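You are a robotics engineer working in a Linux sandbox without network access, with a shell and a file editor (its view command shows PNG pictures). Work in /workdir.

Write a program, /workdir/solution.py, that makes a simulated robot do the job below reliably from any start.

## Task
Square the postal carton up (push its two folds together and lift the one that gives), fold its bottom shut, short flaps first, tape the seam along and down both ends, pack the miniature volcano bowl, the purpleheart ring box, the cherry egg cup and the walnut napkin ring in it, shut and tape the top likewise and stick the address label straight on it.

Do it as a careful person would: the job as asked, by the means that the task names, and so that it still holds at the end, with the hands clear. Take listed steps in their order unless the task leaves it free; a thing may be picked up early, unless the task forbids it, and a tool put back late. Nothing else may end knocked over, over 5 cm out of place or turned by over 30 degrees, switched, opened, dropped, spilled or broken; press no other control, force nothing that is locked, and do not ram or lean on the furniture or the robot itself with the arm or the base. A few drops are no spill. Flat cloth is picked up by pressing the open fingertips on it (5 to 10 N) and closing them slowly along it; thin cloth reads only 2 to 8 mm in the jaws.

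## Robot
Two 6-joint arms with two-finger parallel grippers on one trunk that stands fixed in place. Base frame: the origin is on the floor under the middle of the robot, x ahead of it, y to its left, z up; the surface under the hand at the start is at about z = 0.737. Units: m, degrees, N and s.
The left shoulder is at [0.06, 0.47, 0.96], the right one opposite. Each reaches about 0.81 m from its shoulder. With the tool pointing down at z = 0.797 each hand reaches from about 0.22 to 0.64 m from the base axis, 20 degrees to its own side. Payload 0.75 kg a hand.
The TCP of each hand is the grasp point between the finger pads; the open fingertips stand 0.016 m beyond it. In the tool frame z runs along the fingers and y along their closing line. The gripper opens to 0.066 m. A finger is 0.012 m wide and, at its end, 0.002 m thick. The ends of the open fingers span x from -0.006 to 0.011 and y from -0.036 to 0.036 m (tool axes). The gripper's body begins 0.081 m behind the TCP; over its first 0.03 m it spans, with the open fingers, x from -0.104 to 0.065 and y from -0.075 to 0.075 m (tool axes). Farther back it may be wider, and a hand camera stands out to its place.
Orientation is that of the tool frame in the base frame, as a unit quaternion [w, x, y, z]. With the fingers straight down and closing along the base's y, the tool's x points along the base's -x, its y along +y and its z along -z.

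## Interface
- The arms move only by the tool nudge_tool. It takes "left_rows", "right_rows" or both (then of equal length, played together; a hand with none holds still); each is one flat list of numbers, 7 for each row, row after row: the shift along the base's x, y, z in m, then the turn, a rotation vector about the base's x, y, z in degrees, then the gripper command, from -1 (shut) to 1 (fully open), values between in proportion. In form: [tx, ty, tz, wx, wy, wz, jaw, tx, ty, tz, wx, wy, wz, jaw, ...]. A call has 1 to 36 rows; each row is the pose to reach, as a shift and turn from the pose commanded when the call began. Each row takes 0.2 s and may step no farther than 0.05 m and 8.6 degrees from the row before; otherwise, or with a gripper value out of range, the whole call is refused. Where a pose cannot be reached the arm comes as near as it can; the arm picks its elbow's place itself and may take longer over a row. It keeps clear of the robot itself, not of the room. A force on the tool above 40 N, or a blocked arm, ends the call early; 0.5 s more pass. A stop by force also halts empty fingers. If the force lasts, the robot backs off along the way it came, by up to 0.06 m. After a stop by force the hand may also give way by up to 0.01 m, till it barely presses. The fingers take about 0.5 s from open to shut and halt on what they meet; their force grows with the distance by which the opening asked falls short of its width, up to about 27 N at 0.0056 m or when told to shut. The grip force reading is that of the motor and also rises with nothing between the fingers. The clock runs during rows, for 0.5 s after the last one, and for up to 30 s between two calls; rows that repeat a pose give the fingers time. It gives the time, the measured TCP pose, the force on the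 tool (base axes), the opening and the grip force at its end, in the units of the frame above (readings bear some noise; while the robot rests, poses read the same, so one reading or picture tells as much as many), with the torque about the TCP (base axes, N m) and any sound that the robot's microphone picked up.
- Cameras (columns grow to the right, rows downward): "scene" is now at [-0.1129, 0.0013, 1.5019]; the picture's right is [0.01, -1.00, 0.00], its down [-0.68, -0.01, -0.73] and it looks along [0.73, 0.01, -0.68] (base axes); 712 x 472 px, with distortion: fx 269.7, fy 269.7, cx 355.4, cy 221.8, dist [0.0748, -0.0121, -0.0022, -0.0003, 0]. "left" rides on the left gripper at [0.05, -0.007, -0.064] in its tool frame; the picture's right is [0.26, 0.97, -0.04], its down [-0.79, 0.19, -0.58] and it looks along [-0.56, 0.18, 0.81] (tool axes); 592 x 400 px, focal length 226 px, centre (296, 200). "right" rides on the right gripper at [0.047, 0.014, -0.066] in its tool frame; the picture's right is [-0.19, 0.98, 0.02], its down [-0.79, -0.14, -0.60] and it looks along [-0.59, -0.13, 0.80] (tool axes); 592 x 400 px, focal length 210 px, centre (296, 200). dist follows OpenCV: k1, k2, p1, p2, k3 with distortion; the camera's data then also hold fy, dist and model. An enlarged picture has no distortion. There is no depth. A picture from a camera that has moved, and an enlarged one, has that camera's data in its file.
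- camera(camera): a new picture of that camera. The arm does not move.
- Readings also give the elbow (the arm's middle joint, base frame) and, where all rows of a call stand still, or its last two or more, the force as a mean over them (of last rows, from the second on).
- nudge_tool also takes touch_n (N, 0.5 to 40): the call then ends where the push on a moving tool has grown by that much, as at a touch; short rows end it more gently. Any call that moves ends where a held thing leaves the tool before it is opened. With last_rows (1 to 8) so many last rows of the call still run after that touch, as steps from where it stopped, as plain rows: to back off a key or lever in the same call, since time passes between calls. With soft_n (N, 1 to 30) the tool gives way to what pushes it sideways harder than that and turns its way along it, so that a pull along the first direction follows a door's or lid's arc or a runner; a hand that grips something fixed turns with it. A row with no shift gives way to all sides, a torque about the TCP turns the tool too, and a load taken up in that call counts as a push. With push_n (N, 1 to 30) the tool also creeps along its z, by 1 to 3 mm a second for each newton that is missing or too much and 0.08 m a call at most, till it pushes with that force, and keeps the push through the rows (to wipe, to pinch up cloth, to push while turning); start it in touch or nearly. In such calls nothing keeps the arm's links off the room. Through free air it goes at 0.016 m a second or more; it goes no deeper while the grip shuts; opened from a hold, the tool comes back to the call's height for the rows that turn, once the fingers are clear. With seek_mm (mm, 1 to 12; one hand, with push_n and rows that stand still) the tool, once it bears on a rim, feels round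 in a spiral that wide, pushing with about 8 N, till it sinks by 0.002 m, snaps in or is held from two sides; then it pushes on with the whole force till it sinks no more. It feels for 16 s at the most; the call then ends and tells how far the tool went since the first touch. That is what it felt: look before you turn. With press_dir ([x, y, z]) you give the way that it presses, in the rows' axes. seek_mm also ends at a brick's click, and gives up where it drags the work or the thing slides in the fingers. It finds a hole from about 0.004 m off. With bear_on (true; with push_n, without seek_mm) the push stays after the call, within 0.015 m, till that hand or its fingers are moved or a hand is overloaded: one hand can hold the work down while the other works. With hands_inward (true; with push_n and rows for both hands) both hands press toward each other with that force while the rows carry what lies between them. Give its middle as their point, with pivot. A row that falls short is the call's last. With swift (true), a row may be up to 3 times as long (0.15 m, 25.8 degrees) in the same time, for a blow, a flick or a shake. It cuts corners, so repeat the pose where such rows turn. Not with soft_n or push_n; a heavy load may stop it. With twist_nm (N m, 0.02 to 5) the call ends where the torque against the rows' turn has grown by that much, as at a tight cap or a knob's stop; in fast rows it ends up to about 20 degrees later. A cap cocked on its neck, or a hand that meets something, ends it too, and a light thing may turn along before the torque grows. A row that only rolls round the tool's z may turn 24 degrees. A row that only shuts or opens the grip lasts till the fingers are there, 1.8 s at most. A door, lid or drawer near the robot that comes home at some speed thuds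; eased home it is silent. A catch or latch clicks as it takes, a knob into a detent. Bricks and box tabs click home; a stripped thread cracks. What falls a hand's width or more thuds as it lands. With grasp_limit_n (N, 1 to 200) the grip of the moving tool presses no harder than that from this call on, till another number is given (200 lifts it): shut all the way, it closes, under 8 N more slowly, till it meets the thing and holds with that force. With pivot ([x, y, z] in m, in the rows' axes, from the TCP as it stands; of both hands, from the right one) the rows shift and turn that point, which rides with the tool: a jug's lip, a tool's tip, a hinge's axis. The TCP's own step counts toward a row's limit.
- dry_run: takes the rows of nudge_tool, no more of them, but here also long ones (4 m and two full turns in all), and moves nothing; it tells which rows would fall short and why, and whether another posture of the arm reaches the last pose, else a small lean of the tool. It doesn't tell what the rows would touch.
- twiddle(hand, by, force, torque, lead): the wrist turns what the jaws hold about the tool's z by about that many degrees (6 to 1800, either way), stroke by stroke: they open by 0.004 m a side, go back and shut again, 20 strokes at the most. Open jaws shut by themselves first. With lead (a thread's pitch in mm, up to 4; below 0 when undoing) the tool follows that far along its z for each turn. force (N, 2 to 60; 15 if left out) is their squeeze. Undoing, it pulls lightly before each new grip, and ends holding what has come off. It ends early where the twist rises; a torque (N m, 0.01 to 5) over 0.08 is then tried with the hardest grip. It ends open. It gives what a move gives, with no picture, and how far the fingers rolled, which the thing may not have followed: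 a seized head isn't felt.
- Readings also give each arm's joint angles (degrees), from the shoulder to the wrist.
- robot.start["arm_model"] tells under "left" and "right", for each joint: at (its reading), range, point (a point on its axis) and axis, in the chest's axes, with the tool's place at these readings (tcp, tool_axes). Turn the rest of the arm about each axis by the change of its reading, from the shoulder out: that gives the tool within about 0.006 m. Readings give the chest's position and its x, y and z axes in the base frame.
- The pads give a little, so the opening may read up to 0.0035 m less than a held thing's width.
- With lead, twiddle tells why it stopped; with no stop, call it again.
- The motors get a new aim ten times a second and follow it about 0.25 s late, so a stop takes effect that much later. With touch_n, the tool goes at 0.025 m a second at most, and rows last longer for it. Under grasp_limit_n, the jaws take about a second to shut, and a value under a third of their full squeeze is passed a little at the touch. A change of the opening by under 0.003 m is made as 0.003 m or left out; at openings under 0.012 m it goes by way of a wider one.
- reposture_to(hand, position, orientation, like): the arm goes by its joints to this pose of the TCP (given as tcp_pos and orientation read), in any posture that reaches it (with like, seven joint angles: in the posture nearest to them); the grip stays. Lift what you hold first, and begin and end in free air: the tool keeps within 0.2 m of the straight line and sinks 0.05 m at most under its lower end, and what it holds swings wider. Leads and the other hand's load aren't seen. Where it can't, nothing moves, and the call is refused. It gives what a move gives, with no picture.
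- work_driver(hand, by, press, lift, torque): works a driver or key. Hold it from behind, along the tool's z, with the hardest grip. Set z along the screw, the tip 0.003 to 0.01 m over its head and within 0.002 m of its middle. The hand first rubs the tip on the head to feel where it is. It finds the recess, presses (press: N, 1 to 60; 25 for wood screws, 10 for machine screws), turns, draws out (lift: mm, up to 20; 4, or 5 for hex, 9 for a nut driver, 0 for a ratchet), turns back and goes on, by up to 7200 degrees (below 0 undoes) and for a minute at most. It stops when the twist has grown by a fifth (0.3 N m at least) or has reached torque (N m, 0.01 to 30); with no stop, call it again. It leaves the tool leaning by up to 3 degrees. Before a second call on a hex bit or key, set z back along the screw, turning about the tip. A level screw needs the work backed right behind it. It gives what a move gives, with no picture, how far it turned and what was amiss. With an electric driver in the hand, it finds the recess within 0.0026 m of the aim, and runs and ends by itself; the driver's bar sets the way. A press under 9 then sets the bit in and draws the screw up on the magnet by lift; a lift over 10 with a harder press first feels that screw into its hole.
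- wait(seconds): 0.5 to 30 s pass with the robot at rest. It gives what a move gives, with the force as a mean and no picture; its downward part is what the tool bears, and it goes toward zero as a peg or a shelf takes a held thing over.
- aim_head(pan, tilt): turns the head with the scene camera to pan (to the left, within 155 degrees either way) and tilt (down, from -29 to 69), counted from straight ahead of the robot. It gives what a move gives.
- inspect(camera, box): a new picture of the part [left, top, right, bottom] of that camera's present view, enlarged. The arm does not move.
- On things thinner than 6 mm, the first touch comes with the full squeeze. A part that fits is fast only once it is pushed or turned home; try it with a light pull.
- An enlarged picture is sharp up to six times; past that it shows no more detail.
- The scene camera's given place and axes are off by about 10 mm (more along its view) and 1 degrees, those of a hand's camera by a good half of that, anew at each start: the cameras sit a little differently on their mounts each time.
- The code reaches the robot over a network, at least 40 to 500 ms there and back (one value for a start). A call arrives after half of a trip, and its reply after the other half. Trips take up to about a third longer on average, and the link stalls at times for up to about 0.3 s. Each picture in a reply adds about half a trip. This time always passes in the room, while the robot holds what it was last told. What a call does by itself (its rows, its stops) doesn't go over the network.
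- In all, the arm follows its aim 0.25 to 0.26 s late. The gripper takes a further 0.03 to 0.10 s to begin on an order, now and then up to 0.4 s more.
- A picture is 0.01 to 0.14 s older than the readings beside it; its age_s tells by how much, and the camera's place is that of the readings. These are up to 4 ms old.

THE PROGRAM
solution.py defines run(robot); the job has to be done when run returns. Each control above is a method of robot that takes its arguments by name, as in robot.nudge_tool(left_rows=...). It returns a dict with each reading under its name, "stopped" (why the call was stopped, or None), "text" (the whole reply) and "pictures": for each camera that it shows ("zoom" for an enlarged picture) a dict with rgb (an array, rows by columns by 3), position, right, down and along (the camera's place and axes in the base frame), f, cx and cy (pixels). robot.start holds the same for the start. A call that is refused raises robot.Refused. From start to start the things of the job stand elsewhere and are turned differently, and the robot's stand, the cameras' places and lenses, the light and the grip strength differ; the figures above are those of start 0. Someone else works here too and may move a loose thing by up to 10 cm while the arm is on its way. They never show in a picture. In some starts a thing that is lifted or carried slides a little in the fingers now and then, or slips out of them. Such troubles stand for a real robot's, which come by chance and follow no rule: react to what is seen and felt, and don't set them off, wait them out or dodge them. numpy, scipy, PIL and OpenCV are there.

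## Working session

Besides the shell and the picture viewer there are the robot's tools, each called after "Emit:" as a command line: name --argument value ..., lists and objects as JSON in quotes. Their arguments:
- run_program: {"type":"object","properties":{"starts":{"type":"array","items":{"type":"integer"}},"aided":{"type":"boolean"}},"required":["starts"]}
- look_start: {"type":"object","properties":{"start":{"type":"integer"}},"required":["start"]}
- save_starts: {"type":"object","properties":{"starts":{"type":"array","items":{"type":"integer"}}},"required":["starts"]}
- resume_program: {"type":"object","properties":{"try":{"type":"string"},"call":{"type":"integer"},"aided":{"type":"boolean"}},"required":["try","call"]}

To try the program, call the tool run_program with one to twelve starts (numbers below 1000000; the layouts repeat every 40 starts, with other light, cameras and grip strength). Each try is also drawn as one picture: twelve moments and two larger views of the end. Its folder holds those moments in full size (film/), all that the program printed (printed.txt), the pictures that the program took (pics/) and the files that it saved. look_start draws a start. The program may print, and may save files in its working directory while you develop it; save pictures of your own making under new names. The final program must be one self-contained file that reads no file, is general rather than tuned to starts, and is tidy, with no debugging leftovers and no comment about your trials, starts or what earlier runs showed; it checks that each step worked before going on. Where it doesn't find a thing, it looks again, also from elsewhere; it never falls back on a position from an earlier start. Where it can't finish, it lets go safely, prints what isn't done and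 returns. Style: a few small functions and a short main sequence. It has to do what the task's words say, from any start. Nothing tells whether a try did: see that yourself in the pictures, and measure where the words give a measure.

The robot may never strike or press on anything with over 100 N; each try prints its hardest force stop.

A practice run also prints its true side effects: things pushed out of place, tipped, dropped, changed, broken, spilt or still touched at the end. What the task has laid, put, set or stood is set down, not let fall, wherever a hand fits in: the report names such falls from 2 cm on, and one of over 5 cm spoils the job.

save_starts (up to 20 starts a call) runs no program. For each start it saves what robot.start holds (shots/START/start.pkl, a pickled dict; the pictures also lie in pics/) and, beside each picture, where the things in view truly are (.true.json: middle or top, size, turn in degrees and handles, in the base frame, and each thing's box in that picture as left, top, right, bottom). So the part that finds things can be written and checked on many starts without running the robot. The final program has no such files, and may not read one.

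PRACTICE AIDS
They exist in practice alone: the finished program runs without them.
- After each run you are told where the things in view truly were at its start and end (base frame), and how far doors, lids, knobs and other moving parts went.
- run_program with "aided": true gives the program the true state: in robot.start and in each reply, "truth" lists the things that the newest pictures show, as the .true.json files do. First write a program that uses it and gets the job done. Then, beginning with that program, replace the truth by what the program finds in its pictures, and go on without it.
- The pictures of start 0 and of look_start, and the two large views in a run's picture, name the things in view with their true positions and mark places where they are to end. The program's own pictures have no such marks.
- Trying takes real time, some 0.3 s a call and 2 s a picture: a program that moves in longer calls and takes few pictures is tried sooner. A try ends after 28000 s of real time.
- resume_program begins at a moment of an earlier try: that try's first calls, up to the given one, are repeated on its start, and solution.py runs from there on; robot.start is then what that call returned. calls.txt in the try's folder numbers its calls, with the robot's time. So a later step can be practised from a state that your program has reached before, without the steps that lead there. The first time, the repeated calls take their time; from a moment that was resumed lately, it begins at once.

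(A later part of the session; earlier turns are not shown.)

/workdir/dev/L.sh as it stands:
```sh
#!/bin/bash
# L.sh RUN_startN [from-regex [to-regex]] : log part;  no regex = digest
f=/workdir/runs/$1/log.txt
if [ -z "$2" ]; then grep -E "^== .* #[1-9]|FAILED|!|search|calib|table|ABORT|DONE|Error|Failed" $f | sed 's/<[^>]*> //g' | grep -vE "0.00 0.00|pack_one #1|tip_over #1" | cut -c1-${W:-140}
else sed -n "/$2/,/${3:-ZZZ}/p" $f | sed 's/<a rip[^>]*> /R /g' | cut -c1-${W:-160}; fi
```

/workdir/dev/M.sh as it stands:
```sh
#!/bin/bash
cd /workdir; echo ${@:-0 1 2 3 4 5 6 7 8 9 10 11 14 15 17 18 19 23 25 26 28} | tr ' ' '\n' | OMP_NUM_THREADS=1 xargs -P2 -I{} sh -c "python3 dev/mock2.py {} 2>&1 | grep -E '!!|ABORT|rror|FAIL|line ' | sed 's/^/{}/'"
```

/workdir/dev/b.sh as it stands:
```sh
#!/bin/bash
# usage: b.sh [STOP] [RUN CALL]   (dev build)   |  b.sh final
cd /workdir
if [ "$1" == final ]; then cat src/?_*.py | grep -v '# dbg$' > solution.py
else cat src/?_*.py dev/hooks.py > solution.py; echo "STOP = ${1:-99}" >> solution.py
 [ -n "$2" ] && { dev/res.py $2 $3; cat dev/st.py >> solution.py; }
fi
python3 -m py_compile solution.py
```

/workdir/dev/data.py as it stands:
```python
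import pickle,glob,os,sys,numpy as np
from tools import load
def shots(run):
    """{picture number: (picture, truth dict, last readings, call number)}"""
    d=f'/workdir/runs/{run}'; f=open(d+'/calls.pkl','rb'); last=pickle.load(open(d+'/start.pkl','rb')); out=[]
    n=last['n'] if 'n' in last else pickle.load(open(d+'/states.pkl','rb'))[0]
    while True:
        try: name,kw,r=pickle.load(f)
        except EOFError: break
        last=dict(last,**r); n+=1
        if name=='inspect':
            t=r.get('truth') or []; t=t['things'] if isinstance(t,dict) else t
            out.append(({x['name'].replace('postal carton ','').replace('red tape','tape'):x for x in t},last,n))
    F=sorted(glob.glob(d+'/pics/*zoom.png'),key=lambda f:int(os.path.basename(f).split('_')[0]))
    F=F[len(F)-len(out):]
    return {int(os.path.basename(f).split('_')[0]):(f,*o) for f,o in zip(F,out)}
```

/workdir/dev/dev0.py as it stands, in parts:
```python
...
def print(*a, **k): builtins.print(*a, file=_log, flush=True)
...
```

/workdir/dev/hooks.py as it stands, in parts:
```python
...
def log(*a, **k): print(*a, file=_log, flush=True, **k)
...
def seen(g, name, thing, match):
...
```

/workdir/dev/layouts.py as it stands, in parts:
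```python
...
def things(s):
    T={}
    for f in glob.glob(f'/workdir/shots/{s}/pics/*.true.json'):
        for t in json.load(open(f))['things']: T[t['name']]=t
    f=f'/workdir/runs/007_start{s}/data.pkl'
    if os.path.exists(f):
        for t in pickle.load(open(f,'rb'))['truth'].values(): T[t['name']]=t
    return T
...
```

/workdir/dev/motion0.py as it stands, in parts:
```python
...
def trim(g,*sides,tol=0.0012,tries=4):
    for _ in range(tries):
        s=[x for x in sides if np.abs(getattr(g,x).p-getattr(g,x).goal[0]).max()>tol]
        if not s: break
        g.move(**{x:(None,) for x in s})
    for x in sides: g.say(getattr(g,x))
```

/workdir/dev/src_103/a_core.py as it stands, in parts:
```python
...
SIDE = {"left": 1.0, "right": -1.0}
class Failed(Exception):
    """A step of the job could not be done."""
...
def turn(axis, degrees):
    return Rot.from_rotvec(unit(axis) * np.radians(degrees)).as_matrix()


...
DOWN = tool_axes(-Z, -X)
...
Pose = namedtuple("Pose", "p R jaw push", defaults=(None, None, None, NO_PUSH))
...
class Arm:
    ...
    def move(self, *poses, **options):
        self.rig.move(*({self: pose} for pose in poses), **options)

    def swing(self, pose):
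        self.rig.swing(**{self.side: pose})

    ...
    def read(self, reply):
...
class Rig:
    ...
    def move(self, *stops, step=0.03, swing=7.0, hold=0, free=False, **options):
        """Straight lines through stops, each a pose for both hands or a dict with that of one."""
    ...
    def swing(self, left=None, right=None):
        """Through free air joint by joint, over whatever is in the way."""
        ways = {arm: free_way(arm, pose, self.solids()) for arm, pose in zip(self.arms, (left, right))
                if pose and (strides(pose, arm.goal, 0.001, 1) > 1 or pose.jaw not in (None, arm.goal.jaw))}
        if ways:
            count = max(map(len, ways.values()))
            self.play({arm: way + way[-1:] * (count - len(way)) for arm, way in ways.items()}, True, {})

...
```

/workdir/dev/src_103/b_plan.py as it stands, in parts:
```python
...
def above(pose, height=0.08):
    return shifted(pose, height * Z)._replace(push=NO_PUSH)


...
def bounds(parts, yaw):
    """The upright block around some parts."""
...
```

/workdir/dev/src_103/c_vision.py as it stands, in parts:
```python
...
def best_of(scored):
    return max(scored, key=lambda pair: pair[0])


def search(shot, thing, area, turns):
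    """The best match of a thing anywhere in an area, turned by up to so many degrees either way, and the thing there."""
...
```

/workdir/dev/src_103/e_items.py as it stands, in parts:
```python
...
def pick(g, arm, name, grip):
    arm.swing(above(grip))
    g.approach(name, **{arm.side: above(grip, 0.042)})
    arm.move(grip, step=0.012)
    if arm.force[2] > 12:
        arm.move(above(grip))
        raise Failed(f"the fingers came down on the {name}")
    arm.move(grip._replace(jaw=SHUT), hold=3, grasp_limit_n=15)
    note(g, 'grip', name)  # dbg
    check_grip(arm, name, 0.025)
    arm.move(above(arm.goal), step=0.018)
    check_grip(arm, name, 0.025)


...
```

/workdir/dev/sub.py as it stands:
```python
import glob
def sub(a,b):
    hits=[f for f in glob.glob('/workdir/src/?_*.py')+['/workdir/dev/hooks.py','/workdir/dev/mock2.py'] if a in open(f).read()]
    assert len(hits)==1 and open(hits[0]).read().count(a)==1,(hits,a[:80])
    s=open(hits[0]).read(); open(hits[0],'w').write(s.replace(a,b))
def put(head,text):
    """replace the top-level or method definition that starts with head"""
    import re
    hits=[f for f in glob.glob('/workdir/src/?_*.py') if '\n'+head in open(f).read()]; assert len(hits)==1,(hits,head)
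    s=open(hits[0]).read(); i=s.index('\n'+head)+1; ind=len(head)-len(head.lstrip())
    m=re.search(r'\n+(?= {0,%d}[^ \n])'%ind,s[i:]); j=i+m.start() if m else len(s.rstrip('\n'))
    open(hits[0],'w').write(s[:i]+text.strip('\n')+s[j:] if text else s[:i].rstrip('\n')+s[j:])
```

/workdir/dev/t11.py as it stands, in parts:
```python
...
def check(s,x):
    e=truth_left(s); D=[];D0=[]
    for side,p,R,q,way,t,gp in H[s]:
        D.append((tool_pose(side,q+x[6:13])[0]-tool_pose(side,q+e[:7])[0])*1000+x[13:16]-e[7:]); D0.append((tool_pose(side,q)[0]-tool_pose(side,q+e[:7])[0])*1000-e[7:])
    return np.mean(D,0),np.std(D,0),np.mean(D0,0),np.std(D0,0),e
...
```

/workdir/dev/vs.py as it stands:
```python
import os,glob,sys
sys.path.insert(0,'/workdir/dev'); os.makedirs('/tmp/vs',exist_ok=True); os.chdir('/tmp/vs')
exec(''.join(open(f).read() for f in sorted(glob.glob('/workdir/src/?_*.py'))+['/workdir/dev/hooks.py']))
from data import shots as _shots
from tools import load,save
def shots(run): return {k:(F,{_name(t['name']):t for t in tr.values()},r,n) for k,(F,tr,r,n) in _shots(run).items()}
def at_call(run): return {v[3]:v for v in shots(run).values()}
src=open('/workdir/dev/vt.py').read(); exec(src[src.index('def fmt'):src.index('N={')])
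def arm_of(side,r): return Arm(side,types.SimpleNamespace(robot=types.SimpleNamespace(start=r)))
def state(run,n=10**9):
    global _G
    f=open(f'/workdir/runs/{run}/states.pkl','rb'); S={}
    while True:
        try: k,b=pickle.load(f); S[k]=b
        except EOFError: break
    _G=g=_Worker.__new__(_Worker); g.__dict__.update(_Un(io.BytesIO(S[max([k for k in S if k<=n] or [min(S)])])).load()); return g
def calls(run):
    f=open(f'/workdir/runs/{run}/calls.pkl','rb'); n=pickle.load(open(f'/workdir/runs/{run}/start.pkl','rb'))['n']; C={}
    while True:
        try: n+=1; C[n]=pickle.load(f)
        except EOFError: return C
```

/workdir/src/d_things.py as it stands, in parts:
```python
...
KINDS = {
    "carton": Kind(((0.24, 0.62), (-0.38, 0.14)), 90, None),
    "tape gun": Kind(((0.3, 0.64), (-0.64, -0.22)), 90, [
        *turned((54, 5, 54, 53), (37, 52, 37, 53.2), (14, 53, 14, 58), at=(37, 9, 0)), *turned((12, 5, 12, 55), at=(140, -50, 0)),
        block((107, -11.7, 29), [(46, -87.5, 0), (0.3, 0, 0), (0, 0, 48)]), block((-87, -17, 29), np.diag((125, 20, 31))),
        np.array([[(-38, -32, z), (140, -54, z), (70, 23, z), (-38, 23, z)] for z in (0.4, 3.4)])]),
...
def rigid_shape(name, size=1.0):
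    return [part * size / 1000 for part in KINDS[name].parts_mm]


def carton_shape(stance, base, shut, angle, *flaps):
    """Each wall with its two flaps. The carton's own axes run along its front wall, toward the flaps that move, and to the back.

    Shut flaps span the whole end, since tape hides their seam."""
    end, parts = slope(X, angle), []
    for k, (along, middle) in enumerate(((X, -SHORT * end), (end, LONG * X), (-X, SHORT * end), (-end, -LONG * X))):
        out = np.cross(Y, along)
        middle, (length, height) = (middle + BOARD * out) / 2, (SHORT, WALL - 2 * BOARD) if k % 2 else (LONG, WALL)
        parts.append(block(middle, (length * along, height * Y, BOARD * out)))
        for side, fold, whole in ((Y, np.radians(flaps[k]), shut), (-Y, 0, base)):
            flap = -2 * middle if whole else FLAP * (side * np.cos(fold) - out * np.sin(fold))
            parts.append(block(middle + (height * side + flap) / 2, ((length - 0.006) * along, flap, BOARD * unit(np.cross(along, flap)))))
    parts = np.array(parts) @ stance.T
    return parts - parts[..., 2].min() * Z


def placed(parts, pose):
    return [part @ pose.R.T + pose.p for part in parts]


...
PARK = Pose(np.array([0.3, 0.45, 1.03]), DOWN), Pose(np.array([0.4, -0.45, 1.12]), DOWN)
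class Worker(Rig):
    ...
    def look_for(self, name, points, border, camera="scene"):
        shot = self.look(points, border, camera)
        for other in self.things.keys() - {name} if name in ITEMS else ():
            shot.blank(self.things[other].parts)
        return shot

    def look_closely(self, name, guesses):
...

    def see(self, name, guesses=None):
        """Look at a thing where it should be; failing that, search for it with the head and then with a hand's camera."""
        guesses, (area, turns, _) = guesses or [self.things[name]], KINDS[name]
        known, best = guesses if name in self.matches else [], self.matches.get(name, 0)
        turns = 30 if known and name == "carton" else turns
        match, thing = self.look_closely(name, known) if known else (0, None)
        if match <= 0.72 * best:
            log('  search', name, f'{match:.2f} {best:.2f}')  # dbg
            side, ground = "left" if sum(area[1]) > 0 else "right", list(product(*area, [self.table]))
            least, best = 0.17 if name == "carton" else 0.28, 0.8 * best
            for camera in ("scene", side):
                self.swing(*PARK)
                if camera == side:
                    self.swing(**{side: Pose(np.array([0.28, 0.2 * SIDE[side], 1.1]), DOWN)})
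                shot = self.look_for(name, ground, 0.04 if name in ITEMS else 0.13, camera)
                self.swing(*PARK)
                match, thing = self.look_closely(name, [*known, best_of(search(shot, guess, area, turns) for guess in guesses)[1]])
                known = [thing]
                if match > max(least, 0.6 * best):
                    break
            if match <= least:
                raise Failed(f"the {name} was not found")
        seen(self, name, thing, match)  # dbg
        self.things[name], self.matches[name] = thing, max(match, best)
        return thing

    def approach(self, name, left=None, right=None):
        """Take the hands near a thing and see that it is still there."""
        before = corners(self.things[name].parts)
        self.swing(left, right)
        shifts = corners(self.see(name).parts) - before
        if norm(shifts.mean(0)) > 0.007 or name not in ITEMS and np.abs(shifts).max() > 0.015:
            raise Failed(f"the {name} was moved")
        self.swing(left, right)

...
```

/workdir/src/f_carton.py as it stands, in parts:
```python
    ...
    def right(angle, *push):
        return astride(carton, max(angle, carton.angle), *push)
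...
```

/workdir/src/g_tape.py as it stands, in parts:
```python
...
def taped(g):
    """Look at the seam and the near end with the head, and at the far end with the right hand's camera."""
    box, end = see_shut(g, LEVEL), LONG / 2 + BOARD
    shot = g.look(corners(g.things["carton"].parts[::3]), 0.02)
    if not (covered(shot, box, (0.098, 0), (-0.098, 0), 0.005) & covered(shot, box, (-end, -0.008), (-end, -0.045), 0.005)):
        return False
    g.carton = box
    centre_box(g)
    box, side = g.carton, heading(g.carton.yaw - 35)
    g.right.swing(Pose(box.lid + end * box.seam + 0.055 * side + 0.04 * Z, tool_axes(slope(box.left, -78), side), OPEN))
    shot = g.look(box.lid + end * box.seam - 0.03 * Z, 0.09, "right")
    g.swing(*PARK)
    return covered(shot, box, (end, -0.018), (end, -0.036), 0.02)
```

```bash
cd /workdir/dev && python3 - <<'E'
from sub import *
sub('''(end, -0.018), (end, -0.036), 0.02)''','''(end, -0.012), (end, -0.028), 0.02)''')
sub('''    arm.move(grip, step=0.012)
    if arm.force[2] > 12:''','''    arm.move(above(grip, 0.038), free=True)
    arm.move(grip, step=0.012)
    if arm.force[2] > 12:''')
E
cd ..; W=170 dev/L.sh 116_start253 "== 0 square_up #0" "== 1" | tail -22;  W=170 dev/L.sh 116_start253 "== 9 pack_one #0" "== 13"
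```

```text
  ! 202 stopped in row 17 (right hand): the force on the tool passed its limit at 40 N (the readings are from after the stop)
  205 FAILED a move was cut short @1096: 387 -89 741 yaw -88 tilt 1 a 2  | l 0 0 0 F -0 -0 0 g 20 | r 0 0 0 F 2 1 1 g 20
  213 carton 0.52 383 -158 -88 2 -0 -0 0 0 | e ? yaw -88 tilt 0 a -1 
== 0 square_up #1 call 213 t 378 cpu 44
  place 383 -158 -88 -> 380 -160 -75 bench 400 -125 737
  slide -4 -25 -97 0
  215 carton 0.46 383 -158 -88 2 -0 -0 0 0 | e -4 3 yaw -88 tilt 0 a 2 
  220 carton 0.56 382 -158 -78 2 0 0 0 -0 | e ? yaw -78 tilt 0 a -1 
  place 382 -158 -78 -> 382 -158 -78 bench 400 -125 737
  shift napkin ring left 281 80 737 -> 460 170 737 80 -149 -140 -136 -129 -113 -110 -101 ease 100 100 -1.00
  search napkin ring 0.47 0.80
  235 grip: 282 78 754 yaw 84 tilt 0 z 1 34 tip 277 81 7 | l -1 2 -2 F -0 1 2 g 43
  240 put: 462 169 755 yaw 165 tilt 1 z 1 35 tip 460 169 7 | l -1 2 -2 F -1 2 1 g 43
  246 carton 0.50 382 -158 -78 2 0 0 0 -0 | e -4 3 yaw -78 tilt 0 a 2 
  264 up -4 0 force 25 span 0.347: 374 -79 740 yaw -79 tilt 0 a 9  | l 7 2 4 F -5 20 7 g 66 | r -2 9 0 F 3 -22 -1 g 43
  266 span 0.347: 370 -81 741 yaw -78 tilt 0 a 38  | l 2 1 3 F -7 10 9 g 65 | r -2 6 -1 F 0 -5 -3 g 43
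  271 rest: 370 -76 742 yaw -79 tilt 1 a 29  | l 7 7 4 F -4 15 18 g 66 | r -0 0 -2 F 5 1 -2 g 66
  273 fork: 371 -76 743 yaw -78 tilt 1 a 80  | l 7 7 4 F -5 16 18 g 66 | r -1 5 4 F -5 -4 0 g 66
  275 square: 371 -76 743 yaw -78 tilt 2 a 96  | l 8 8 5 F -6 19 21 g 66 | r -0 3 4 F -2 -4 18 g 66
  279 over: 382 -88 740 yaw -76 tilt 0 a 135  | l -0 2 -0 F 3 -2 -2 g 66 | r 9 -4 7 F -4 -8 17 g 66
  283 carton 0.48 368 -92 -76 92 -0 0 -0 -0 | e ? yaw -76 tilt 0 a -1 
== 1 stand #0 call 283 t 522 cpu 59
== 9 pack_one #0 call 545 t 1047 cpu 121
  547 volcano bowl 0.57 289 191 78 | e -5 0 yaw -110
  pack napkin ring -900 -900
  shift volcano bowl left 289 191 737 -> 280 100 737 -20 50 50 50 51 51 51 51 51 52 52 52 52 ease 73 100 -1.00
  551 volcano bowl 0.47 289 191 77 | e -5 0 yaw -110
  554 grip: 293 193 748 yaw -112 tilt 0 z 1 21 tip 286 190 4 | l -1 1 -2 F 0 -0 2 g 43
  559 put: 286 102 748 yaw -131 tilt 1 z 1 21 tip 278 100 5 | l -1 1 -1 F 1 1 2 g 43
  563 volcano bowl 0.57 280 103 54 | e -6 1 yaw -131
  564 carton 0.47 409 -124 -18 88 -17 2 -22 0 | e ? yaw -18 tilt 90 a -1 tb-22
== 9 pack_one #1 call 564 t 1076 cpu 126
  566 volcano bowl 0.57 281 103 48 | e -5 1 yaw -131
  pack volcano bowl -900 79
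  in volcano bowl 11 -2 126
  search volcano bowl 0.14 0.58
  572 volcano bowl 0.59 333 20 43 | e -5 2 yaw -138
  573 FAILED the volcano bowl was moved @925: 432 -53 790 yaw -18 tilt 90 a -1 tb-22
  581 carton 0.47 409 -124 -18 88 -17 2 -22 0 | e ? yaw -18 tilt 90 a -1 tb-22
== 9 pack_one #2 call 581 t 1104 cpu 130
  583 volcano bowl 0.56 334 20 40 | e -4 2 yaw -138
  pack volcano bowl -900 -230
  shift napkin ring left 459 172 737 -> 280 100 737 -20 50 50 50 51 51 51 51 52 52 52 52 52 ease 71 100 -1.00
  search napkin ring 0.48 0.78
  594 grip: 461 169 754 yaw 165 tilt 0 z 1 34 tip 457 176 6 | l -2 2 -3 F 1 -1 5 g 43
  599 put: 282 95 755 yaw 144 tilt 1 z 2 35 tip 279 103 8 | l -1 0 -1 F 0 -1 2 g 43
  604 carton 0.47 409 -124 -18 88 -17 2 -22 1 | e ? yaw -18 tilt 90 a -1 tb-22
== 9 pack_one #3 call 604 t 1142 cpu 135
  606 volcano bowl 0.56 334 21 37 | e -4 3 yaw -138
  pack napkin ring 78 -221
  in napkin ring 7 -2 -54
  search napkin ring 0.17 0.79
  616 grip: 284 94 754 yaw 144 tilt 0 z 1 34 tip 282 102 8 | r 1 -1 -1 F -1 -2 3 g 43
  622 put: 449 -177 768 yaw -9 tilt 1 z 14 49 tip 449 -180 19 | r 1 -2 0 F 0 -0 3 g 43
  626 carton 0.47 409 -124 -18 88 -17 2 -22 1 | e ? yaw -18 tilt 90 a -1 tb-22
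== 10 pack_one #0 call 626 t 1190 cpu 138
  627 volcano bowl 0.56 334 20 37 | e -4 2 yaw -138
  pack volcano bowl -221
  shift volcano bowl left 334 20 737 -> 280 100 737 20 50 50 50 51 51 51 51 52 52 52 52 52 ease -27 84 -0.91
  !! resync left 5 -7 21
  633 volcano bowl 0.52 332 20 48 | e -6 2 yaw -138
  636 grip: 337 19 748 yaw -138 tilt 0 z 1 21 tip 336 23 -0 | l 2 3 -6 F 3 0 5 g 44
  641 put: 279 98 751 yaw -118 tilt 0 z 3 24 tip 277 103 3 | l -2 4 -3 F -2 2 2 g 44
  645 volcano bowl 0.58 276 100 57 | e -4 2 yaw -119
  646 carton 0.52 394 -222 -13 87 -31 1 -22 1 | e -3 2 yaw -13 tilt 90 a 88 tb-22
== 10 pack_one #1 call 646 t 1218 cpu 142
  !! centre box -6 -97 -13 -30
  648 carton 0.51 394 -222 -13 87 -31 1 -22 1 | e -3 2 yaw -13 tilt 90 a 88 bb90 bf90 bl90 tb-22 tf-30
  652 tipped: 437 -58 790 yaw -19 tilt 90 a 87 bb90 bf90 bl90 br90 tb-22 tf-30 | l 3 7 -5 F 8 -4 -4 g 52 | r -0 -5 -2 F -4 -4 3 g 52
  655 carton 0.47 412 -129 -19 88 -30 2 -22 1 | e ? yaw -19 tilt 90 a -1 tb-22
  656 volcano bowl 0.57 276 100 57 | e -4 2 yaw -119
  pack volcano bowl 79
  in volcano bowl 11 -2 126
  search volcano bowl 0.15 0.59
  662 volcano bowl 0.57 276 100 56 | e -4 2 yaw -119
  666 grip: 276 101 748 yaw -118 tilt 1 z 1 21 tip 274 107 5 | r -4 1 -0 F -2 -4 4 g 43
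  671 put: 380 -69 780 yaw -83 tilt 25 z 20 67 tip 376 -63 36 | r -1 13 20 F -5 -3 20 g 43
  675 carton 0.48 413 -126 -19 88 -30 2 -22 1 | e ? yaw -19 tilt 90 a -1 tb-22
== 11 fold_short_flaps #0 call 675 t 1287 cpu 149
  680 short: 442 -54 790 yaw -19 tilt 90 a 88 bb90 bf90 bl90 br90 tl150 tr141 | l 3 1 4 F -4 6 6 g 24 | r 3 -0 8 F -1 -2 12 g 29
  684 carton 0.58 415 -125 -19 88 -30 85 -21 88 | e ? yaw -19 tilt 90 a -1 tb-22
== 12 fold_long_flaps #0 call 684 t 1317 cpu 151
  690 long: 448 -41 790 yaw -18 tilt 90 a 89 bb90 bf90 bl90 tb90 tf90 tl90 tr90 | l 1 -1 3 F 2 -2 12 g 66 | r -0 3 2 F 1 2 13 g 66
  693 carton 0.52 423 -112 -18 88 53 90 54 89 | e ? yaw -18 tilt 90 a -1 
== 13 tape #0 call 693 t 1348 cpu 152
```

```bash
cd /workdir; W=190 dev/L.sh 116_start253 "== 0 square_up #0" "== 0 square_up #1" | grep -v "grip:\|put:" | tail -12; W=190 dev/L.sh 116_start255 "== 0 square_up #0" "== 0 square_up #1" | grep -v "grip:\|put:" | tail -9; sed -n '/^def slide/,/^def square_up/p' src/f_carton.py | grep -v dbg
```

```text
  shift napkin ring left 342 68 737 -> 280 80 737 0 -111 -109 -109 -108 -106 -105 -101 -92 -88 -74 -71 -58 ease 86 100 -1.00
  search napkin ring 0.41 0.79
  174 ring box 0.80 637 -95 6 | e -6 2 yaw 65
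  shift ring box right 637 -95 737 -> 340 150 737 20 -153 -136 -129 -126 -113 -112 -108 -101 ease 77 -11 -0.82
  search ring box 0.40 0.80
  183 ring box 0.80 637 -95 9 | e -6 2 yaw 65
  slide -4 -25 -97 0
  200 carton 0.47 360 -202 -93 2 -0 -0 0 0 | e -4 3 yaw -94 tilt 0 a 2 
  ! 202 stopped in row 17 (right hand): the force on the tool passed its limit at 40 N (the readings are from after the stop)
  205 FAILED a move was cut short @1096: 387 -89 741 yaw -88 tilt 1 a 2  | l 0 0 0 F -0 -0 0 g 20 | r 0 0 0 F 2 1 1 g 20
  213 carton 0.52 383 -158 -88 2 -0 -0 0 0 | e ? yaw -88 tilt 0 a -1 
== 0 square_up #1 call 213 t 378 cpu 44
  222 carton 0.52 363 -141 -70 2 0 0 -0 0 | e ? yaw -70 tilt 0 a -1 
  228 carton 0.52 359 -141 -72 2 0 -0 0 -0 | e ? yaw -72 tilt 0 a -1 
  230 carton 0.45 358 -140 -72 2 0 -0 0 -0 | e -6 -1 yaw -72 tilt 0 a 2 
  246 up -2 -0 force 25 span 0.348: 339 -62 743 yaw -71 tilt 0 a 7  | l 2 -2 2 F -6 18 4 g 66 | r -2 8 -0 F 8 -20 -3 g 43
  248 span 0.348: 337 -64 744 yaw -71 tilt 0 a 36  | l -0 -1 0 F -7 9 4 g 66 | r -3 4 -3 F 1 -5 -3 g 43
  ! 249 left hand out of reach, approached as far as the arm can: row 9 (row 9: the arm would meet the robot's body; short by 0.004 m and 
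  252 FAILED a move was cut short @1098: 337 -64 748 yaw -70 tilt 1 a 57  | l -0 0 -0 F -2 3 3 g 66 | r 1 -4 0 F -2 -4 -0 g 43
  260 carton 0.48 361 -113 -69 19 0 0 0 0 | e ? yaw -68 tilt 0 a -1 
== 0 square_up #1 call 260 t 466 cpu 66
def slide_way(flat, to, count=6):
    """The flat carton on its way to another place; it shifts early and turns late."""
    return [flat._replace(centre=flat.centre + t * (2 - t) * (to.centre - flat.centre), yaw=flat.yaw + t * t * (to.yaw - flat.yaw))
            for t in np.linspace(0, 1, count)]


def on_top(flat, left, aside, force=0.0, up=0.0):
    """Fingertips on top of the flat carton, toward its two folds."""
    top = flat.centre + (0.007 + up) * Z
    return (tip_at(top + flat.axes @ (aside / 2 - 0.14, aside, 0), tool_axes(left, -Z), -0.4, -force * Z),
            tip_at(top + 0.06 * flat.seam, tool_axes(-Z, heading(-150)), -0.4, -force * Z))


def slide(g, flat, to):
    """Press on the flat carton with both hands and slide it to another place."""
    way, height = slide_way(flat, to._replace(centre=to.centre + 0.012 * unit(to.centre - flat.centre)), 9), SHORT * slope(X, g.carton.angle)[2]
    hold = max(((slope(heading(yaw), -pitch), aside) for aside in (0, 0.04) for pitch in (75, 60, 45) for yaw in (-100, -85, -45, -30, -15)),
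               key=lambda hold: ease(g.left, [on_top(t, *hold)[0] for t in way], g.solids("carton")) - 5 * hold[1])
    g.approach("carton", *on_top(flat, *hold, up=height + 0.075))
    g.move(on_top(flat, *hold, up=height + 0.015), free=True)
    g.move(*(on_top(t, *hold, 5, -0.003) for t in way), step=0.008)
    g.move(on_top(to, *hold), on_top(to, *hold, up=height + 0.075))


def on_folds(carton, angle, force=0.0, out=0.0, up=(0, 0), tilt=11):
    """The corner of one left finger in the left fold, the flanks of the right fingers on the right fold.

    That finger stands on the table, so its tilt sets its corner to the crease's height."""
    u, v, left = carton.seam, carton.left, left_fold(carton)
    right = left + LONG * u + SHORT * slope(u, angle)
    t = np.interp(angle, (15, 70), (0, 1))
    tilt += (44 - tilt) * t * t + np.interp(angle, (80, 95), (0, 7))
    R = turn(Z, 55 * max(0, 1 - 1.7 * t)) @ turn(v, -tilt) @ turn(u, -32 * (1 - t * t)) @ tool_axes(-Z, -u)
    return (finger_at(left - (0.008 + out) * u + (0.002 + 0.003 * t + up[0]) * Z, R, v, force * (0.5 - 0.4 * t) * u),
            tip_at(right + (0.008 + 0.012 * t + out) * u + (up[1] - 0.004 - 0.003 * t) * Z, turn(v, -26 * t) @ tool_axes(-Z, u), 0.3,
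                   -force * slope(u, 0.4 * angle)))


def astride(carton, angle, force=0.0, down=0.0, out=0.0):
    """The right fingers astride the raised fold: one pushes the right wall, the other bears down on the upper one."""
    u, (along, _, rise) = carton.seam, slope(X, max(angle, 65))
    tip = left_fold(carton) + (LONG + out + (BOARD - 0.014 * along) / rise) * u + SHORT * slope(u, angle) - 0.014 * Z
    return finger_at(tip, tool_axes(slope(-u, -74), -carton.left), u, -force * u - down * Z)


def strength(point):
    """How hard the right arm can push sideways at a point before it counts as blocked."""
    return min(27, 0.052 * STIFFNESS[0] / norm(point[:2] - (0.06, -0.47)) ** 2)


def push_folds(g, carton, tilt):
    """Push the folds together and lift the right one, which gives. The left finger stays as a stop."""
    def go(*steps):
        g.move(*(on_folds(carton, max(angle, carton.angle), force, out, up, tilt) for angle, force, out in steps), step=0.008, swing=5)
    g.approach("carton", *on_folds(carton, carton.angle, 0, 0.008, (0.08, 0.08), tilt))
    g.hoped = [lying(left_fold(carton), carton.yaw, angle) for angle in (20, 45, 70, 88)]
    g.move(*(on_folds(carton, carton.angle, 0, 0.008, (z, z), tilt) for z in (0.02, 0.008)), free=True)
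    up, flat = (0.008 - feel_down(g.left), 0), carton.angle < 6
    if g.left.p[2] > on_folds(carton, carton.angle, tilt=tilt)[0].p[2] + 0.012:
        raise Failed("something is in the way of the left hand")
    if flat:
        feel_down(g.right)
        up = up[0], g.right.p[2] + 0.003 - on_folds(carton, carton.angle)[1].p[2]
    go((0, 0, 0.008), (0, 8, 0))
    span = norm(g.left.tip - g.right.tip)
    for force in (13, 18, 21, 23, 25, 27) if flat else (14,):
        go((8, force, 0))
        if norm(g.left.tip - g.right.tip) < span - 0.025:
            raise Failed("the fingers slipped off the folds")
        if norm(g.right.sent.p - g.right.told.p) > 0.053 or norm(g.right.force) > 23:
            break
    go((12, force - 2, 0), (17, 18, 0), (24, 13, 0), (40, 7, 0))
    if norm(g.left.tip - g.right.tip) > span + 0.012:
        go((20, 6, 0), (0, 4, 0), (0, 0, 0.005))
        raise Failed("the carton did not open")
    go((55, 5, 0), (70, 4, 0), (80, 4, 0))
    g.call("wait", seconds=5)
    g.right.move(*(on_folds(carton, max(angle, carton.angle), 0, out)[1] for angle, out in ((62, 0), (45, 0.002), (28, 0.01))), step=0.012)
    bend_over(g, carton, up)


def bend_over(g, carton, up):
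    """Lean the walls so far over that they spring back to square. Past square the stop has to go, and the table holds the carton."""
    def right(angle, *push):
        return astride(carton, max(angle, carton.angle), *push)
    g.right.move(above(g.right.goal, 0.07), above(right(24, 0, 0, 0.01), 0.08), free=True)
    g.right.move(right(24, 0, 0, 0.01), right(24, 11), right(40, 10), right(55, 7), right(68, 5), right(80, 4), step=0.008)
    g.move(*((on_folds(carton, step[0], 8, 0, up)[0], right(*step)) for step in ((90, 4, 6), (97, 2, 14))), step=0.008)
    g.left.move(above(shifted(g.left.goal, -0.025 * carton.seam), 0.06), above(shifted(g.left.goal, -0.15 * carton.seam), 0.16))
    g.right.move(right(110, 0, 15), right(124, 0, 11), right(137, 0, 7), step=0.006)
    g.call("wait", seconds=10)
    g.right.move(right(124, 0, 5), right(110, 0, 3), right(100), step=0.006)
    g.right.move(above(shifted(g.right.goal, 0.02 * carton.seam), 0.012), above(shifted(g.right.goal, 0.04 * carton.seam)), step=0.015)


def leaning_room(flat, solid):
    """How far a block is from the left wall when that leans out past square."""
    reach = min(0.133, 1.4 * (solid.top - flat.centre[2] + 0.012))
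    return gap(solid, footprint(flat._replace(centre=flat.centre - reach * flat.seam)))


def spare_room(flat, to, bench, item):
    """How far an item is out of the way of sliding the carton to a place, squaring it there and standing it on the bench."""
    return min(gap(item, bench) - 0.03, (item.centre - bench.centre) @ heading(SEAM + 90) - 0.125, leaning_room(to, item),
               *(clearance(on_folds(to, angle, out=0.015)[0], [item]) - 0.008 for angle in (2, 45, 97)),
               *(gap(item, footprint(on)) - 0.005 for on in slide_way(flat, to)[1:]))


def squaring_place(g, flat, bench, bother):
    """The place for squaring that the hands reach well and that asks for the least moving about."""
    fixed, items = g.solids("carton", *ITEMS), [g.things[name].solid for name in ITEMS]

    def mark(to):
        hands = [on_folds(to, 2, out=0.008), on_folds(to, 45), on_folds(to, 70), *((on_folds(to, 97)[0], astride(to, a)) for a in (30, 137))]
        room = min(ease(arm, poses, fixed) for arm, poses in zip(g.arms, zip(*hands)))
        if room < 0:
            return room - 9
        gaps = [min(gap(footprint(t), solid) for solid in [PLATFORM, *fixed]) for t in slide_way(flat, to)]
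        return (min(room, 0.6) + 50 * min(0, min(gaps) - min(gaps[0], 0.015), *(leaning_room(to, solid) for solid in fixed))
                + strength(hands[0][1].p) / 20 - 0.15 * sum(spare_room(flat, to, bench, item) < 0 for item in items)
                - bother * (to is not flat) - norm(to.centre - flat.centre) - abs(to.yaw - flat.yaw) / 200)
    return max([flat] + [flat._replace(centre=np.array([x, y, flat.centre[2]]), yaw=yaw) for x in np.arange(0.36, 0.45, 0.02)
                         for y in np.arange(-0.26, -0.05, 0.02) for yaw in (flat.yaw, -90, -75, -60)], key=mark)


def make_room(g, room):
    """Shift the items that lack room, as far toward the robot as may be."""
    for name in sorted(ITEMS, key=lambda name: -g.things[name].place[1]):
        if room(g.things[name].solid) < 0 and room(g.see(name).solid) < 0:
            lack = room(g.things[name].solid)
            shift_item(g, name, lambda item: 40 * min(room(item), 0.014) - item.centre @ (2, 1, 0), lambda item: room(item) > lack + 0.01)


def square_up(g):
```

```bash
cd /workdir/dev && python3 - <<'E'
from sub import *
sub('''def carton_shape(''','''def toppled(name, size):
    """An item that lies on its side."""
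    parts = placed(rigid_shape(name, size), Pose(0 * Z, turn(Y, 85)))
    return [part - bounds(parts, 0).centre for part in parts]


def carton_shape(''')
s=open('/workdir/src/d_things.py').read()
a,b=s.index('    def see(self'),s.index('    def approach(self')
s=s[:a]+'''    def seek(self, name, guesses, best):
        """Search for a thing with the head, for a lost item also on its side, and then with a hand's camera."""
        (area, turns, _), known = KINDS[name], guesses if best else []
        side, least = "left" if sum(area[1]) > 0 else "right", 0.17 if name == "carton" else 0.28
        rounds = [(camera, guesses, 30 if known and name == "carton" else turns) for camera in ("scene", side)]
        if known and name in ITEMS:
            upright, fallen = ([guesses[0]._replace(shape=partial(shape, name))] for shape in (rigid_shape, toppled))
            rounds = [("scene", upright, turns), ("scene", fallen, 180), (side, upright, turns)]
        for camera, shapes, turns in rounds:
            self.swing(*PARK)
            if camera == side:
                self.swing(**{side: Pose(np.array([0.28, 0.2 * SIDE[side], 1.1]), DOWN)})
            shot = self.look_for(name, list(product(*area, [self.table])), 0.04 if name in ITEMS else 0.13, camera)
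            self.swing(*PARK)
            match, thing = self.look_closely(name, [*known, best_of(search(shot, guess, area, turns) for guess in shapes)[1]])
            known = [thing]
            if match > max(least, 0.6 * best):
                break
        if match <= least:
            raise Failed(f"the {name} was not found")
        return match, thing

    def see(self, name, guesses=None):
        """Look at a thing where it should be, and seek it if it matches much worse than it did at best."""
        guesses, best = guesses or [self.things[name]], self.matches.get(name, 0)
        match, thing = self.look_closely(name, guesses) if best else (0, None)
        if match <= 0.72 * best:
            log('  search', name, f'{match:.2f} {best:.2f}')  # dbg
            best *= 0.8
            match, thing = self.seek(name, guesses, best)
        seen(self, name, thing, match)  # dbg
        self.things[name], self.matches[name] = thing, max(match, best)
        return thing

'''+s[b:]
open('/workdir/src/d_things.py','w').write(s)
E
cat > /tmp/q.py <<'E'
exec(open('/workdir/dev/vs.py').read())
C=calls('116_start253')
for n in range(199,204):
    name,args,r=C[n][:3]
    if 'left_tcp_pos' in r: print(n,name,np.round(r['right_tcp_pos'],3),r['right_contact_force'],r['right_joint angles'],r['stopped'])
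rows=np.reshape(C[202][1]['right_rows'],(-1,7)); print(np.round(rows[::2,:3]*1000).T)
print(state('116_start253',213).right.trim.round(1))
E
OMP_NUM_THREADS=1 python3 /tmp/q.py; cd ..; dev/b.sh 12 116_start246 786
```

```text
199 nudge_tool [ 0.358 -0.262  0.849] [1.8, 0.6, 1.6] [35.1, 13.5, 0.0, 115.5, -0.6, 50.3, 1.5] None
201 nudge_tool [ 0.359 -0.26   0.79 ] [1.8, 1.8, 1.2] [35.4, 21.8, 0.0, 117.1, -1.0, 40.8, 1.7] None
202 nudge_tool [ 0.392 -0.217  0.768] [3.8, 2.8, 1.8] [37.7, 32.9, 0.0, 102.2, -1.2, 46.9, 3.4] stopped in row 17 (right hand): the force on the tool passed its limit at 40 N (the readings are from after the stop); the commanded pose is now the measured one
203 reposture_to [ 0.392 -0.217  0.767] [4.4, 3.9, 0.7] [37.7, 32.9, 0.0, 102.3, -1.2, 46.9, 3.4] None
[[ -1.  -3.   9.  14.  20.  26.  31.  42.  48.]
 [ -1.  -2.  15.  25.  34.  42.  48.  55.  55.]
 [-10. -28. -24. -24. -24. -24. -24. -24. -24.]]
[[-0.2 -0.1  0.   0.1 -0.1  0.1 -0.5]
 [-0.   0.   0.  -0.2 -0.  -0.1  0. ]]
/workdir/runs/116_start246 786
```

Emit:
resume_program --try "116_start246" --call 786 --aided true

```text
start 246: the program ran to its end; ended at 1736 s after 118 calls; force stops 0; side effects: none; picture: runs/117_start246/film.png
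truly, at the start (base frame, m): postal carton middle [0.479, -0.125, 0.744], turned -95.0 degrees; miniature volcano bowl middle [0.376, 0.147, 0.752], turned 165.0 degrees; postal carton inside top [0.434, -0.122, 0.821], turned -95.0 degrees; purpleheart ring box middle [0.394, 0.03, 0.762], turned 65.0 degrees; cherry egg cup middle [0.481, 0.003, 0.761], turned -99.0 degrees; walnut napkin ring middle [0.478, 0.109, 0.759], turned -178.0 degrees; address label middle [0.615, 0.064, 0.817], turned -95.0 degrees; jaw screw middle [0.467, 0.268, 0.776], turned -174.0 degrees; postal carton back bottom flap middle [0.378, -0.268, 0.753], turned to 0.0 degrees (shut 90.0, open 0.0); jaw screw middle [0.512, 0.273, 0.776], turned -174.0 degrees; postal carton back wall middle [0.467, -0.275, 0.753], turned to 178.0 degrees (shut 90.0, open 0.0); postal carton front bottom flap middle [0.39, -0.118, 0.744], turned to 0.0 degrees (shut 90.0, open 0.0); postal carton left bottom flap middle [0.397, -0.088, 0.75], turned to 0.0 degrees (shut 90.0, open 0.0); jaw screw middle [0.558, 0.277, 0.776], turned -174.0 degrees; screw rack middle [0.558, 0.277, 0.761], turned -84.0 degrees; postal carton left wall middle [0.481, -0.095, 0.75], turned to 2.0 degrees (shut 90.0, open 0.0)
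truly, at the end (base frame, m): postal carton middle [0.43, -0.045, 0.794], turned -19.0 degrees; miniature volcano bowl middle [0.372, -0.068, 0.759], turned -69.0 degrees; postal carton inside top [0.404, -0.118, 0.75], turned -19.0 degrees; purpleheart ring box middle [0.433, -0.088, 0.768], turned 50.0 degrees; cherry egg cup middle [0.399, -0.129, 0.768], turned 32.0 degrees; walnut napkin ring middle [0.44, -0.16, 0.766], turned 44.0 degrees; address label middle [0.615, 0.064, 0.817], turned -95.0 degrees; dovetail jaw middle [0.401, 0.435, 0.756], turned -32.0 degrees; dovetail jaw middle [0.44, 0.519, 0.756], turned 114.0 degrees; postal carton back top flap middle [0.379, -0.207, 0.88], turned to -24.3 degrees (shut 90.0, open 0.0); jaw screw middle [0.467, 0.268, 0.776], turned -174.0 degrees; red tape gun middle [0.484, -0.477, 0.771], turned 35.0 degrees; jaw screw middle [0.512, 0.273, 0.776], turned -174.0 degrees; jaw screw middle [0.558, 0.277, 0.776], turned -174.0 degrees; postal carton back wall middle [0.384, -0.192, 0.794], turned to 92.2 degrees (shut 90.0, open 0.0); screw rack middle [0.558, 0.277, 0.761], turned -84.0 degrees
truly, parts that move: postal carton back bottom flap turns from 90 (shut) to 0 (open) degrees: 0 at the start, -6.7 to 90.5 on the way, 90 at the end; postal carton back wall turns from 90 (shut) to 0 (open) degrees: 178 at the start, 45 to 178 on the way, 92.2 at the end; postal carton front bottom flap turns from 90 (shut) to 0 (open) degrees: 0 at the start, -1.4 to 90.4 on the way, 90 at the end; postal carton left bottom flap turns from 90 (shut) to 0 (open) degrees: 0 at the start, 0 to 150.8 on the way, 89.7 at the end; postal carton left wall turns from 90 (shut) to 0 (open) degrees: 2 at the start, 2 to 135 on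 the way, 87.8 at the end; postal carton left top flap turns from 90 (shut) to 0 (open) degrees: 0 at the start, 0 to 153.5 on the way, 90.1 at the end; postal carton front top flap turns from 90 (shut) to 0 (open) degrees: 0 at the start, -35.2 to 7.7 on the way, -17.7 at the end; postal carton back top flap turns from 90 (shut) to 0 (open) degrees: 0 at the start, -45.7 to 2.1 on the way, -24.3 at the end
```

```bash
cd /workdir && grep -v "carton 0\." runs/117_start246/log.txt | cut -c1-150 | head -50
```

```text
== 8 pack_one #0 call 786 t 1488 cpu 1
  search egg cup 0.21 0.33
  791 egg cup 0.38 339 108 -17 | e -1 -0 yaw -105 TILT 83
  793 volcano bowl 0.43 464 55 62 | e -3 2 yaw -115
  pack egg cup 79 -900 -78
  in egg cup 12 15 -135
  search egg cup 0.19 0.38
  799 egg cup 0.37 339 108 -16 | e -1 -0 yaw -105 TILT 83
  804 grip: 338 103 765 yaw -114 tilt 83 z -12 54 tip 346 120 25 | r 3 6 10 F -0 -1 3 g 36
  810 put: 395 -130 768 yaw 33 tilt 83 z -5 53 tip 383 -140 25 | r 6 2 -0 F -3 -3 10 g 36
== 9 pack_one #0 call 815 t 1550 cpu 9
  817 volcano bowl 0.43 464 55 62 | e -3 2 yaw -115
  pack volcano bowl -900 -87
  shift napkin ring left 476 111 744 -> 340 120 744 0 -1 -0 2 8 13 18 19 30 32 34 38 44 ease 100 100 -1.00
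  825 grip: 474 112 759 yaw -179 tilt 0 z -2 32 tip 476 114 10 | l -2 1 -0 F 2 -2 5 g 47
  830 put: 337 122 759 yaw -180 tilt 1 z -2 33 tip 338 124 11 | l -4 1 0 F -2 4 5 g 47
== 9 pack_one #1 call 835 t 1581 cpu 13
  837 volcano bowl 0.43 464 55 60 | e -3 2 yaw -115
  pack napkin ring 79 -85
  in napkin ring 9 -1 -54
  844 grip: 335 124 759 yaw -180 tilt 0 z -2 32 tip 343 134 19 | r 4 5 9 F -0 -1 4 g 47
  849 put: 440 -158 766 yaw 54 tilt 0 z 5 40 tip 446 -167 27 | r 6 4 6 F -1 -0 7 g 47
== 10 pack_one #0 call 853 t 1619 cpu 16
  854 volcano bowl 0.44 464 55 60 | e -3 2 yaw -115
  pack volcano bowl -85
  shift volcano bowl left 464 55 744 -> 340 120 744 0 -10 -10 -9 -3 9 14 15 16 25 29 37 42 ease 90 100 -1.00
  858 volcano bowl 0.39 464 54 65 | e -3 1 yaw -115
  862 grip: 465 55 752 yaw -116 tilt 0 z -2 18 tip 467 56 6 | l 0 -1 -0 F 1 -1 1 g 44
  867 put: 341 122 753 yaw -116 tilt 1 z -1 19 tip 342 122 7 | l 0 0 1 F 1 -1 1 g 44
  871 volcano bowl 0.44 340 123 61 | e -1 1 yaw -116
== 10 pack_one #1 call 872 t 1650 cpu 19
  873 volcano bowl 0.45 339 123 61 | e -2 1 yaw -116
  pack volcano bowl 79
  in volcano bowl 11 -2 126
  !! resync right 7 10 19
  search volcano bowl 0.25 0.48
  881 volcano bowl 0.44 339 123 61 | e -2 1 yaw -116
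  886 grip: 339 123 752 yaw -116 tilt 0 z -2 18 tip 343 128 2 | r 1 -1 -4 F -4 -8 2 g 42
  891 put: 367 -69 765 yaw -70 tilt 1 z 11 32 tip 369 -64 16 | r 2 1 1 F 0 2 2 g 42
== 11 fold_short_flaps #0 call 895 t 1703 cpu 23
  900 short: 429 -45 794 yaw -19 tilt 90 a 88 bb90 bf90 bl90 br90 tl154 tr139 | l 5 1 1 F -2 6 3 g 24 | r 5 -3 12 F -1 -4 16 g 30
== 12 run #0 call 904 t 1735 cpu 25
DONE
```

```bash
cd /workdir && grep -h "grip:.*| r" runs/116_*/log.txt | sed 's/.*tip//; s/ F.*//; s/ | r/:/' | tr '\n' ';'; echo; cat > /tmp/q.py <<'E'
exec(open('/workdir/dev/vs.py').read())
C=calls('117_start246')
for n in list(range(838,844))+list(range(874,886)):
    name,args,r=C[n][:3]
    if 'left_tcp_pos' in r and name!='inspect': print(n,name[:5],len(args.get('right_rows',[]))//7,np.round(r['right_tcp_pos'],3),r['right_contact_force'],r['right_joint angles'])
for n in (786,815,835,853,895): print(n,state('117_start246',n).right.trim.round(1).tolist())
E
OMP_NUM_THREADS=1 python3 /tmp/q.py
```

```text
 283 111 8: -1 -3 -5; 287 116 15: 2 2 3; 282 114 4: -0 -3 -5; 275 115 6: -2 1 1; 332 111 2: 1 -3 -3; 294 109 8: 0 -3 -5; 302 114 11: 3 -1 -1; 289 120 8: -1 -1 -3; 308 118 4: -3 1 -8; 312 114 4: -1 -3 -6; 313 110 8: 1 -4 -6; 316 125 4: 3 0 -1; 343 124 8: -2 -1 -4; 292 116 12: -1 1 -0; 295 118 4: 4 -0 -1; 295 115 10: -0 -1 -3; 295 111 7: 1 -3 -4; 349 118 5: -4 0 -1; 358 115 12: 3 -0 1; 356 113 10: 1 -0 -1; 358 111 11: 1 -1 -1; 310 117 11: 1 -2 -3; 314 119 12: 2 0 0; 309 112 3: 3 -1 -2; 312 120 10: 0 2 1; 641 -90 12: 1 3 0; 283 99 7: -2 -4 -6; 281 103 9: 0 -1 -3; 282 102 8: 1 -1 -1; 274 107 5: -4 1 -0; 287 141 4: -1 3 -1; 292 125 11: 1 -2 -2; 292 128 10: 1 1 -0; 293 129 10: 2 0 -2; 282 102 3: 0 -6 -8; 283 102 9: 1 -1 -3; 281 111 3: -1 -1 -3; 283 101 5: -1 -3 -8; 573 -75 10: -1 0 -3; 291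 113 6: 1 4 1; 292 101 6: -1 -3 -4; 291 106 11: 1 -2 -2; 295 107 12: 2 1 -0; 509 13 7: 1 2 2; 327 145 9: 1 -1 -4; 310 117 10: 1 -1 -0; 313 117 2: -1 -2 -4; 319 117 14: 1 3 1;
838 nudge 23 [0.337 0.124 0.849] [0.1, 2.3, 2.2] [67.0, 56.5, 0.0, 41.8, -7.8, 59.7, 13.5]
839 nudge 2 [0.342 0.125 0.818] [0.6, 1.3, 1.7] [66.6, 58.7, 0.0, 43.6, -8.0, 55.0, 13.7]
841 nudge 1 [0.343 0.124 0.811] [1.9, 4.2, 0.0] [66.6, 58.7, 0.0, 45.3, -8.4, 52.8, 14.7]
842 nudge 4 [0.342 0.124 0.776] [0.5, 1.4, 2.8] [66.6, 61.5, 0.0, 46.5, -8.5, 48.8, 14.9]
843 nudge 4 [0.342 0.124 0.775] [-0.1, -0.8, 4.4] [66.5, 61.6, 0.0, 46.6, -8.3, 48.5, 14.7]
874 nudge 23 [0.347 0.121 0.842] [-5.4, -10.4, 0.1] [65.2, 56.6, 0.0, 43.1, -4.6, 57.4, 3.0]
875 nudge 1 [0.349 0.128 0.822] [0.8, 1.1, 1.7] [65.2, 58.4, 0.0, 43.7, -4.1, 53.0, 3.0]
876 repos 0 [0.348 0.128 0.822] [-0.8, -0.5, -2.6] [65.2, 58.5, 0.0, 43.6, -3.9, 53.4, 2.8]
877 nudge 1 [0.346 0.126 0.81 ] [5.6, 11.2, -1.5] [65.2, 58.4, 0.0, 46.2, -3.7, 50.8, 3.0]
879 nudge 26 [ 0.386 -0.451  1.127] [0.8, 0.7, 2.7] [3.6, -4.7, 0.0, 82.7, -0.5, 102.4, 0.3]
882 nudge 25 [0.344 0.116 0.812] [-1.8, -7.0, 1.4] [65.1, 56.7, 0.0, 48.8, -4.0, 51.4, 3.4]
883 nudge 1 [0.342 0.116 0.801] [-4.9, -8.7, 1.4] [65.1, 57.7, 0.0, 48.6, -3.6, 51.1, 3.3]
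884 nudge 4 [0.342 0.117 0.757] [-4.3, -9.6, 3.5] [65.2, 62.8, 0.0, 47.1, -3.6, 48.1, 3.2]
885 nudge 4 [0.342 0.118 0.758] [-4.1, -7.9, 2.1] [65.2, 62.9, 0.0, 47.0, -3.7, 47.9, 3.2]
786 [[-0.3, -0.1, 0.0, -0.8, 0.2, 0.8, -0.6], [-0.3, 0.0, 0.0, -1.1, 0.3, 0.3, -0.2]]
815 [[-0.6, -0.2, 0.0, -1.0, -0.1, 1.4, -0.4], [-0.5, -0.2, 0.0, -0.1, 0.4, 0.1, 0.1]]
835 [[-0.6, -0.2, 0.0, -1.0, -0.1, 1.4, -0.4], [-0.5, -0.2, 0.0, -0.1, 0.4, 0.1, 0.1]]
853 [[-0.6, -0.9, 0.0, -1.0, -0.0, 0.7, -0.2], [-0.1, -0.1, 0.0, 0.6, -0.6, -0.8, -0.2]]
895 [[-0.2, -0.2, 0.0, 0.1, 0.2, -0.1, -0.3], [-0.2, -0.2, 0.0, 0.5, 0.0, -0.2, -0.4]]
```

```bash
cd /workdir/dev && python3 - <<'E'
from sub import *
sub('''    arm.move(above(grip, 0.038), free=True)
''','')
E
cd ..
dev/b.sh >/dev/null; timeout 500 dev/M.sh 0 6 13 15
```

```text
15  !! near left label feeder -3 tip_over:1262/carry_box:1230
15  !! near left screw rack 0 tip_over:1262/carry_box:1232
15  !! near left screw rack 4 pack_one:943/shift_item:885/pick:829
```

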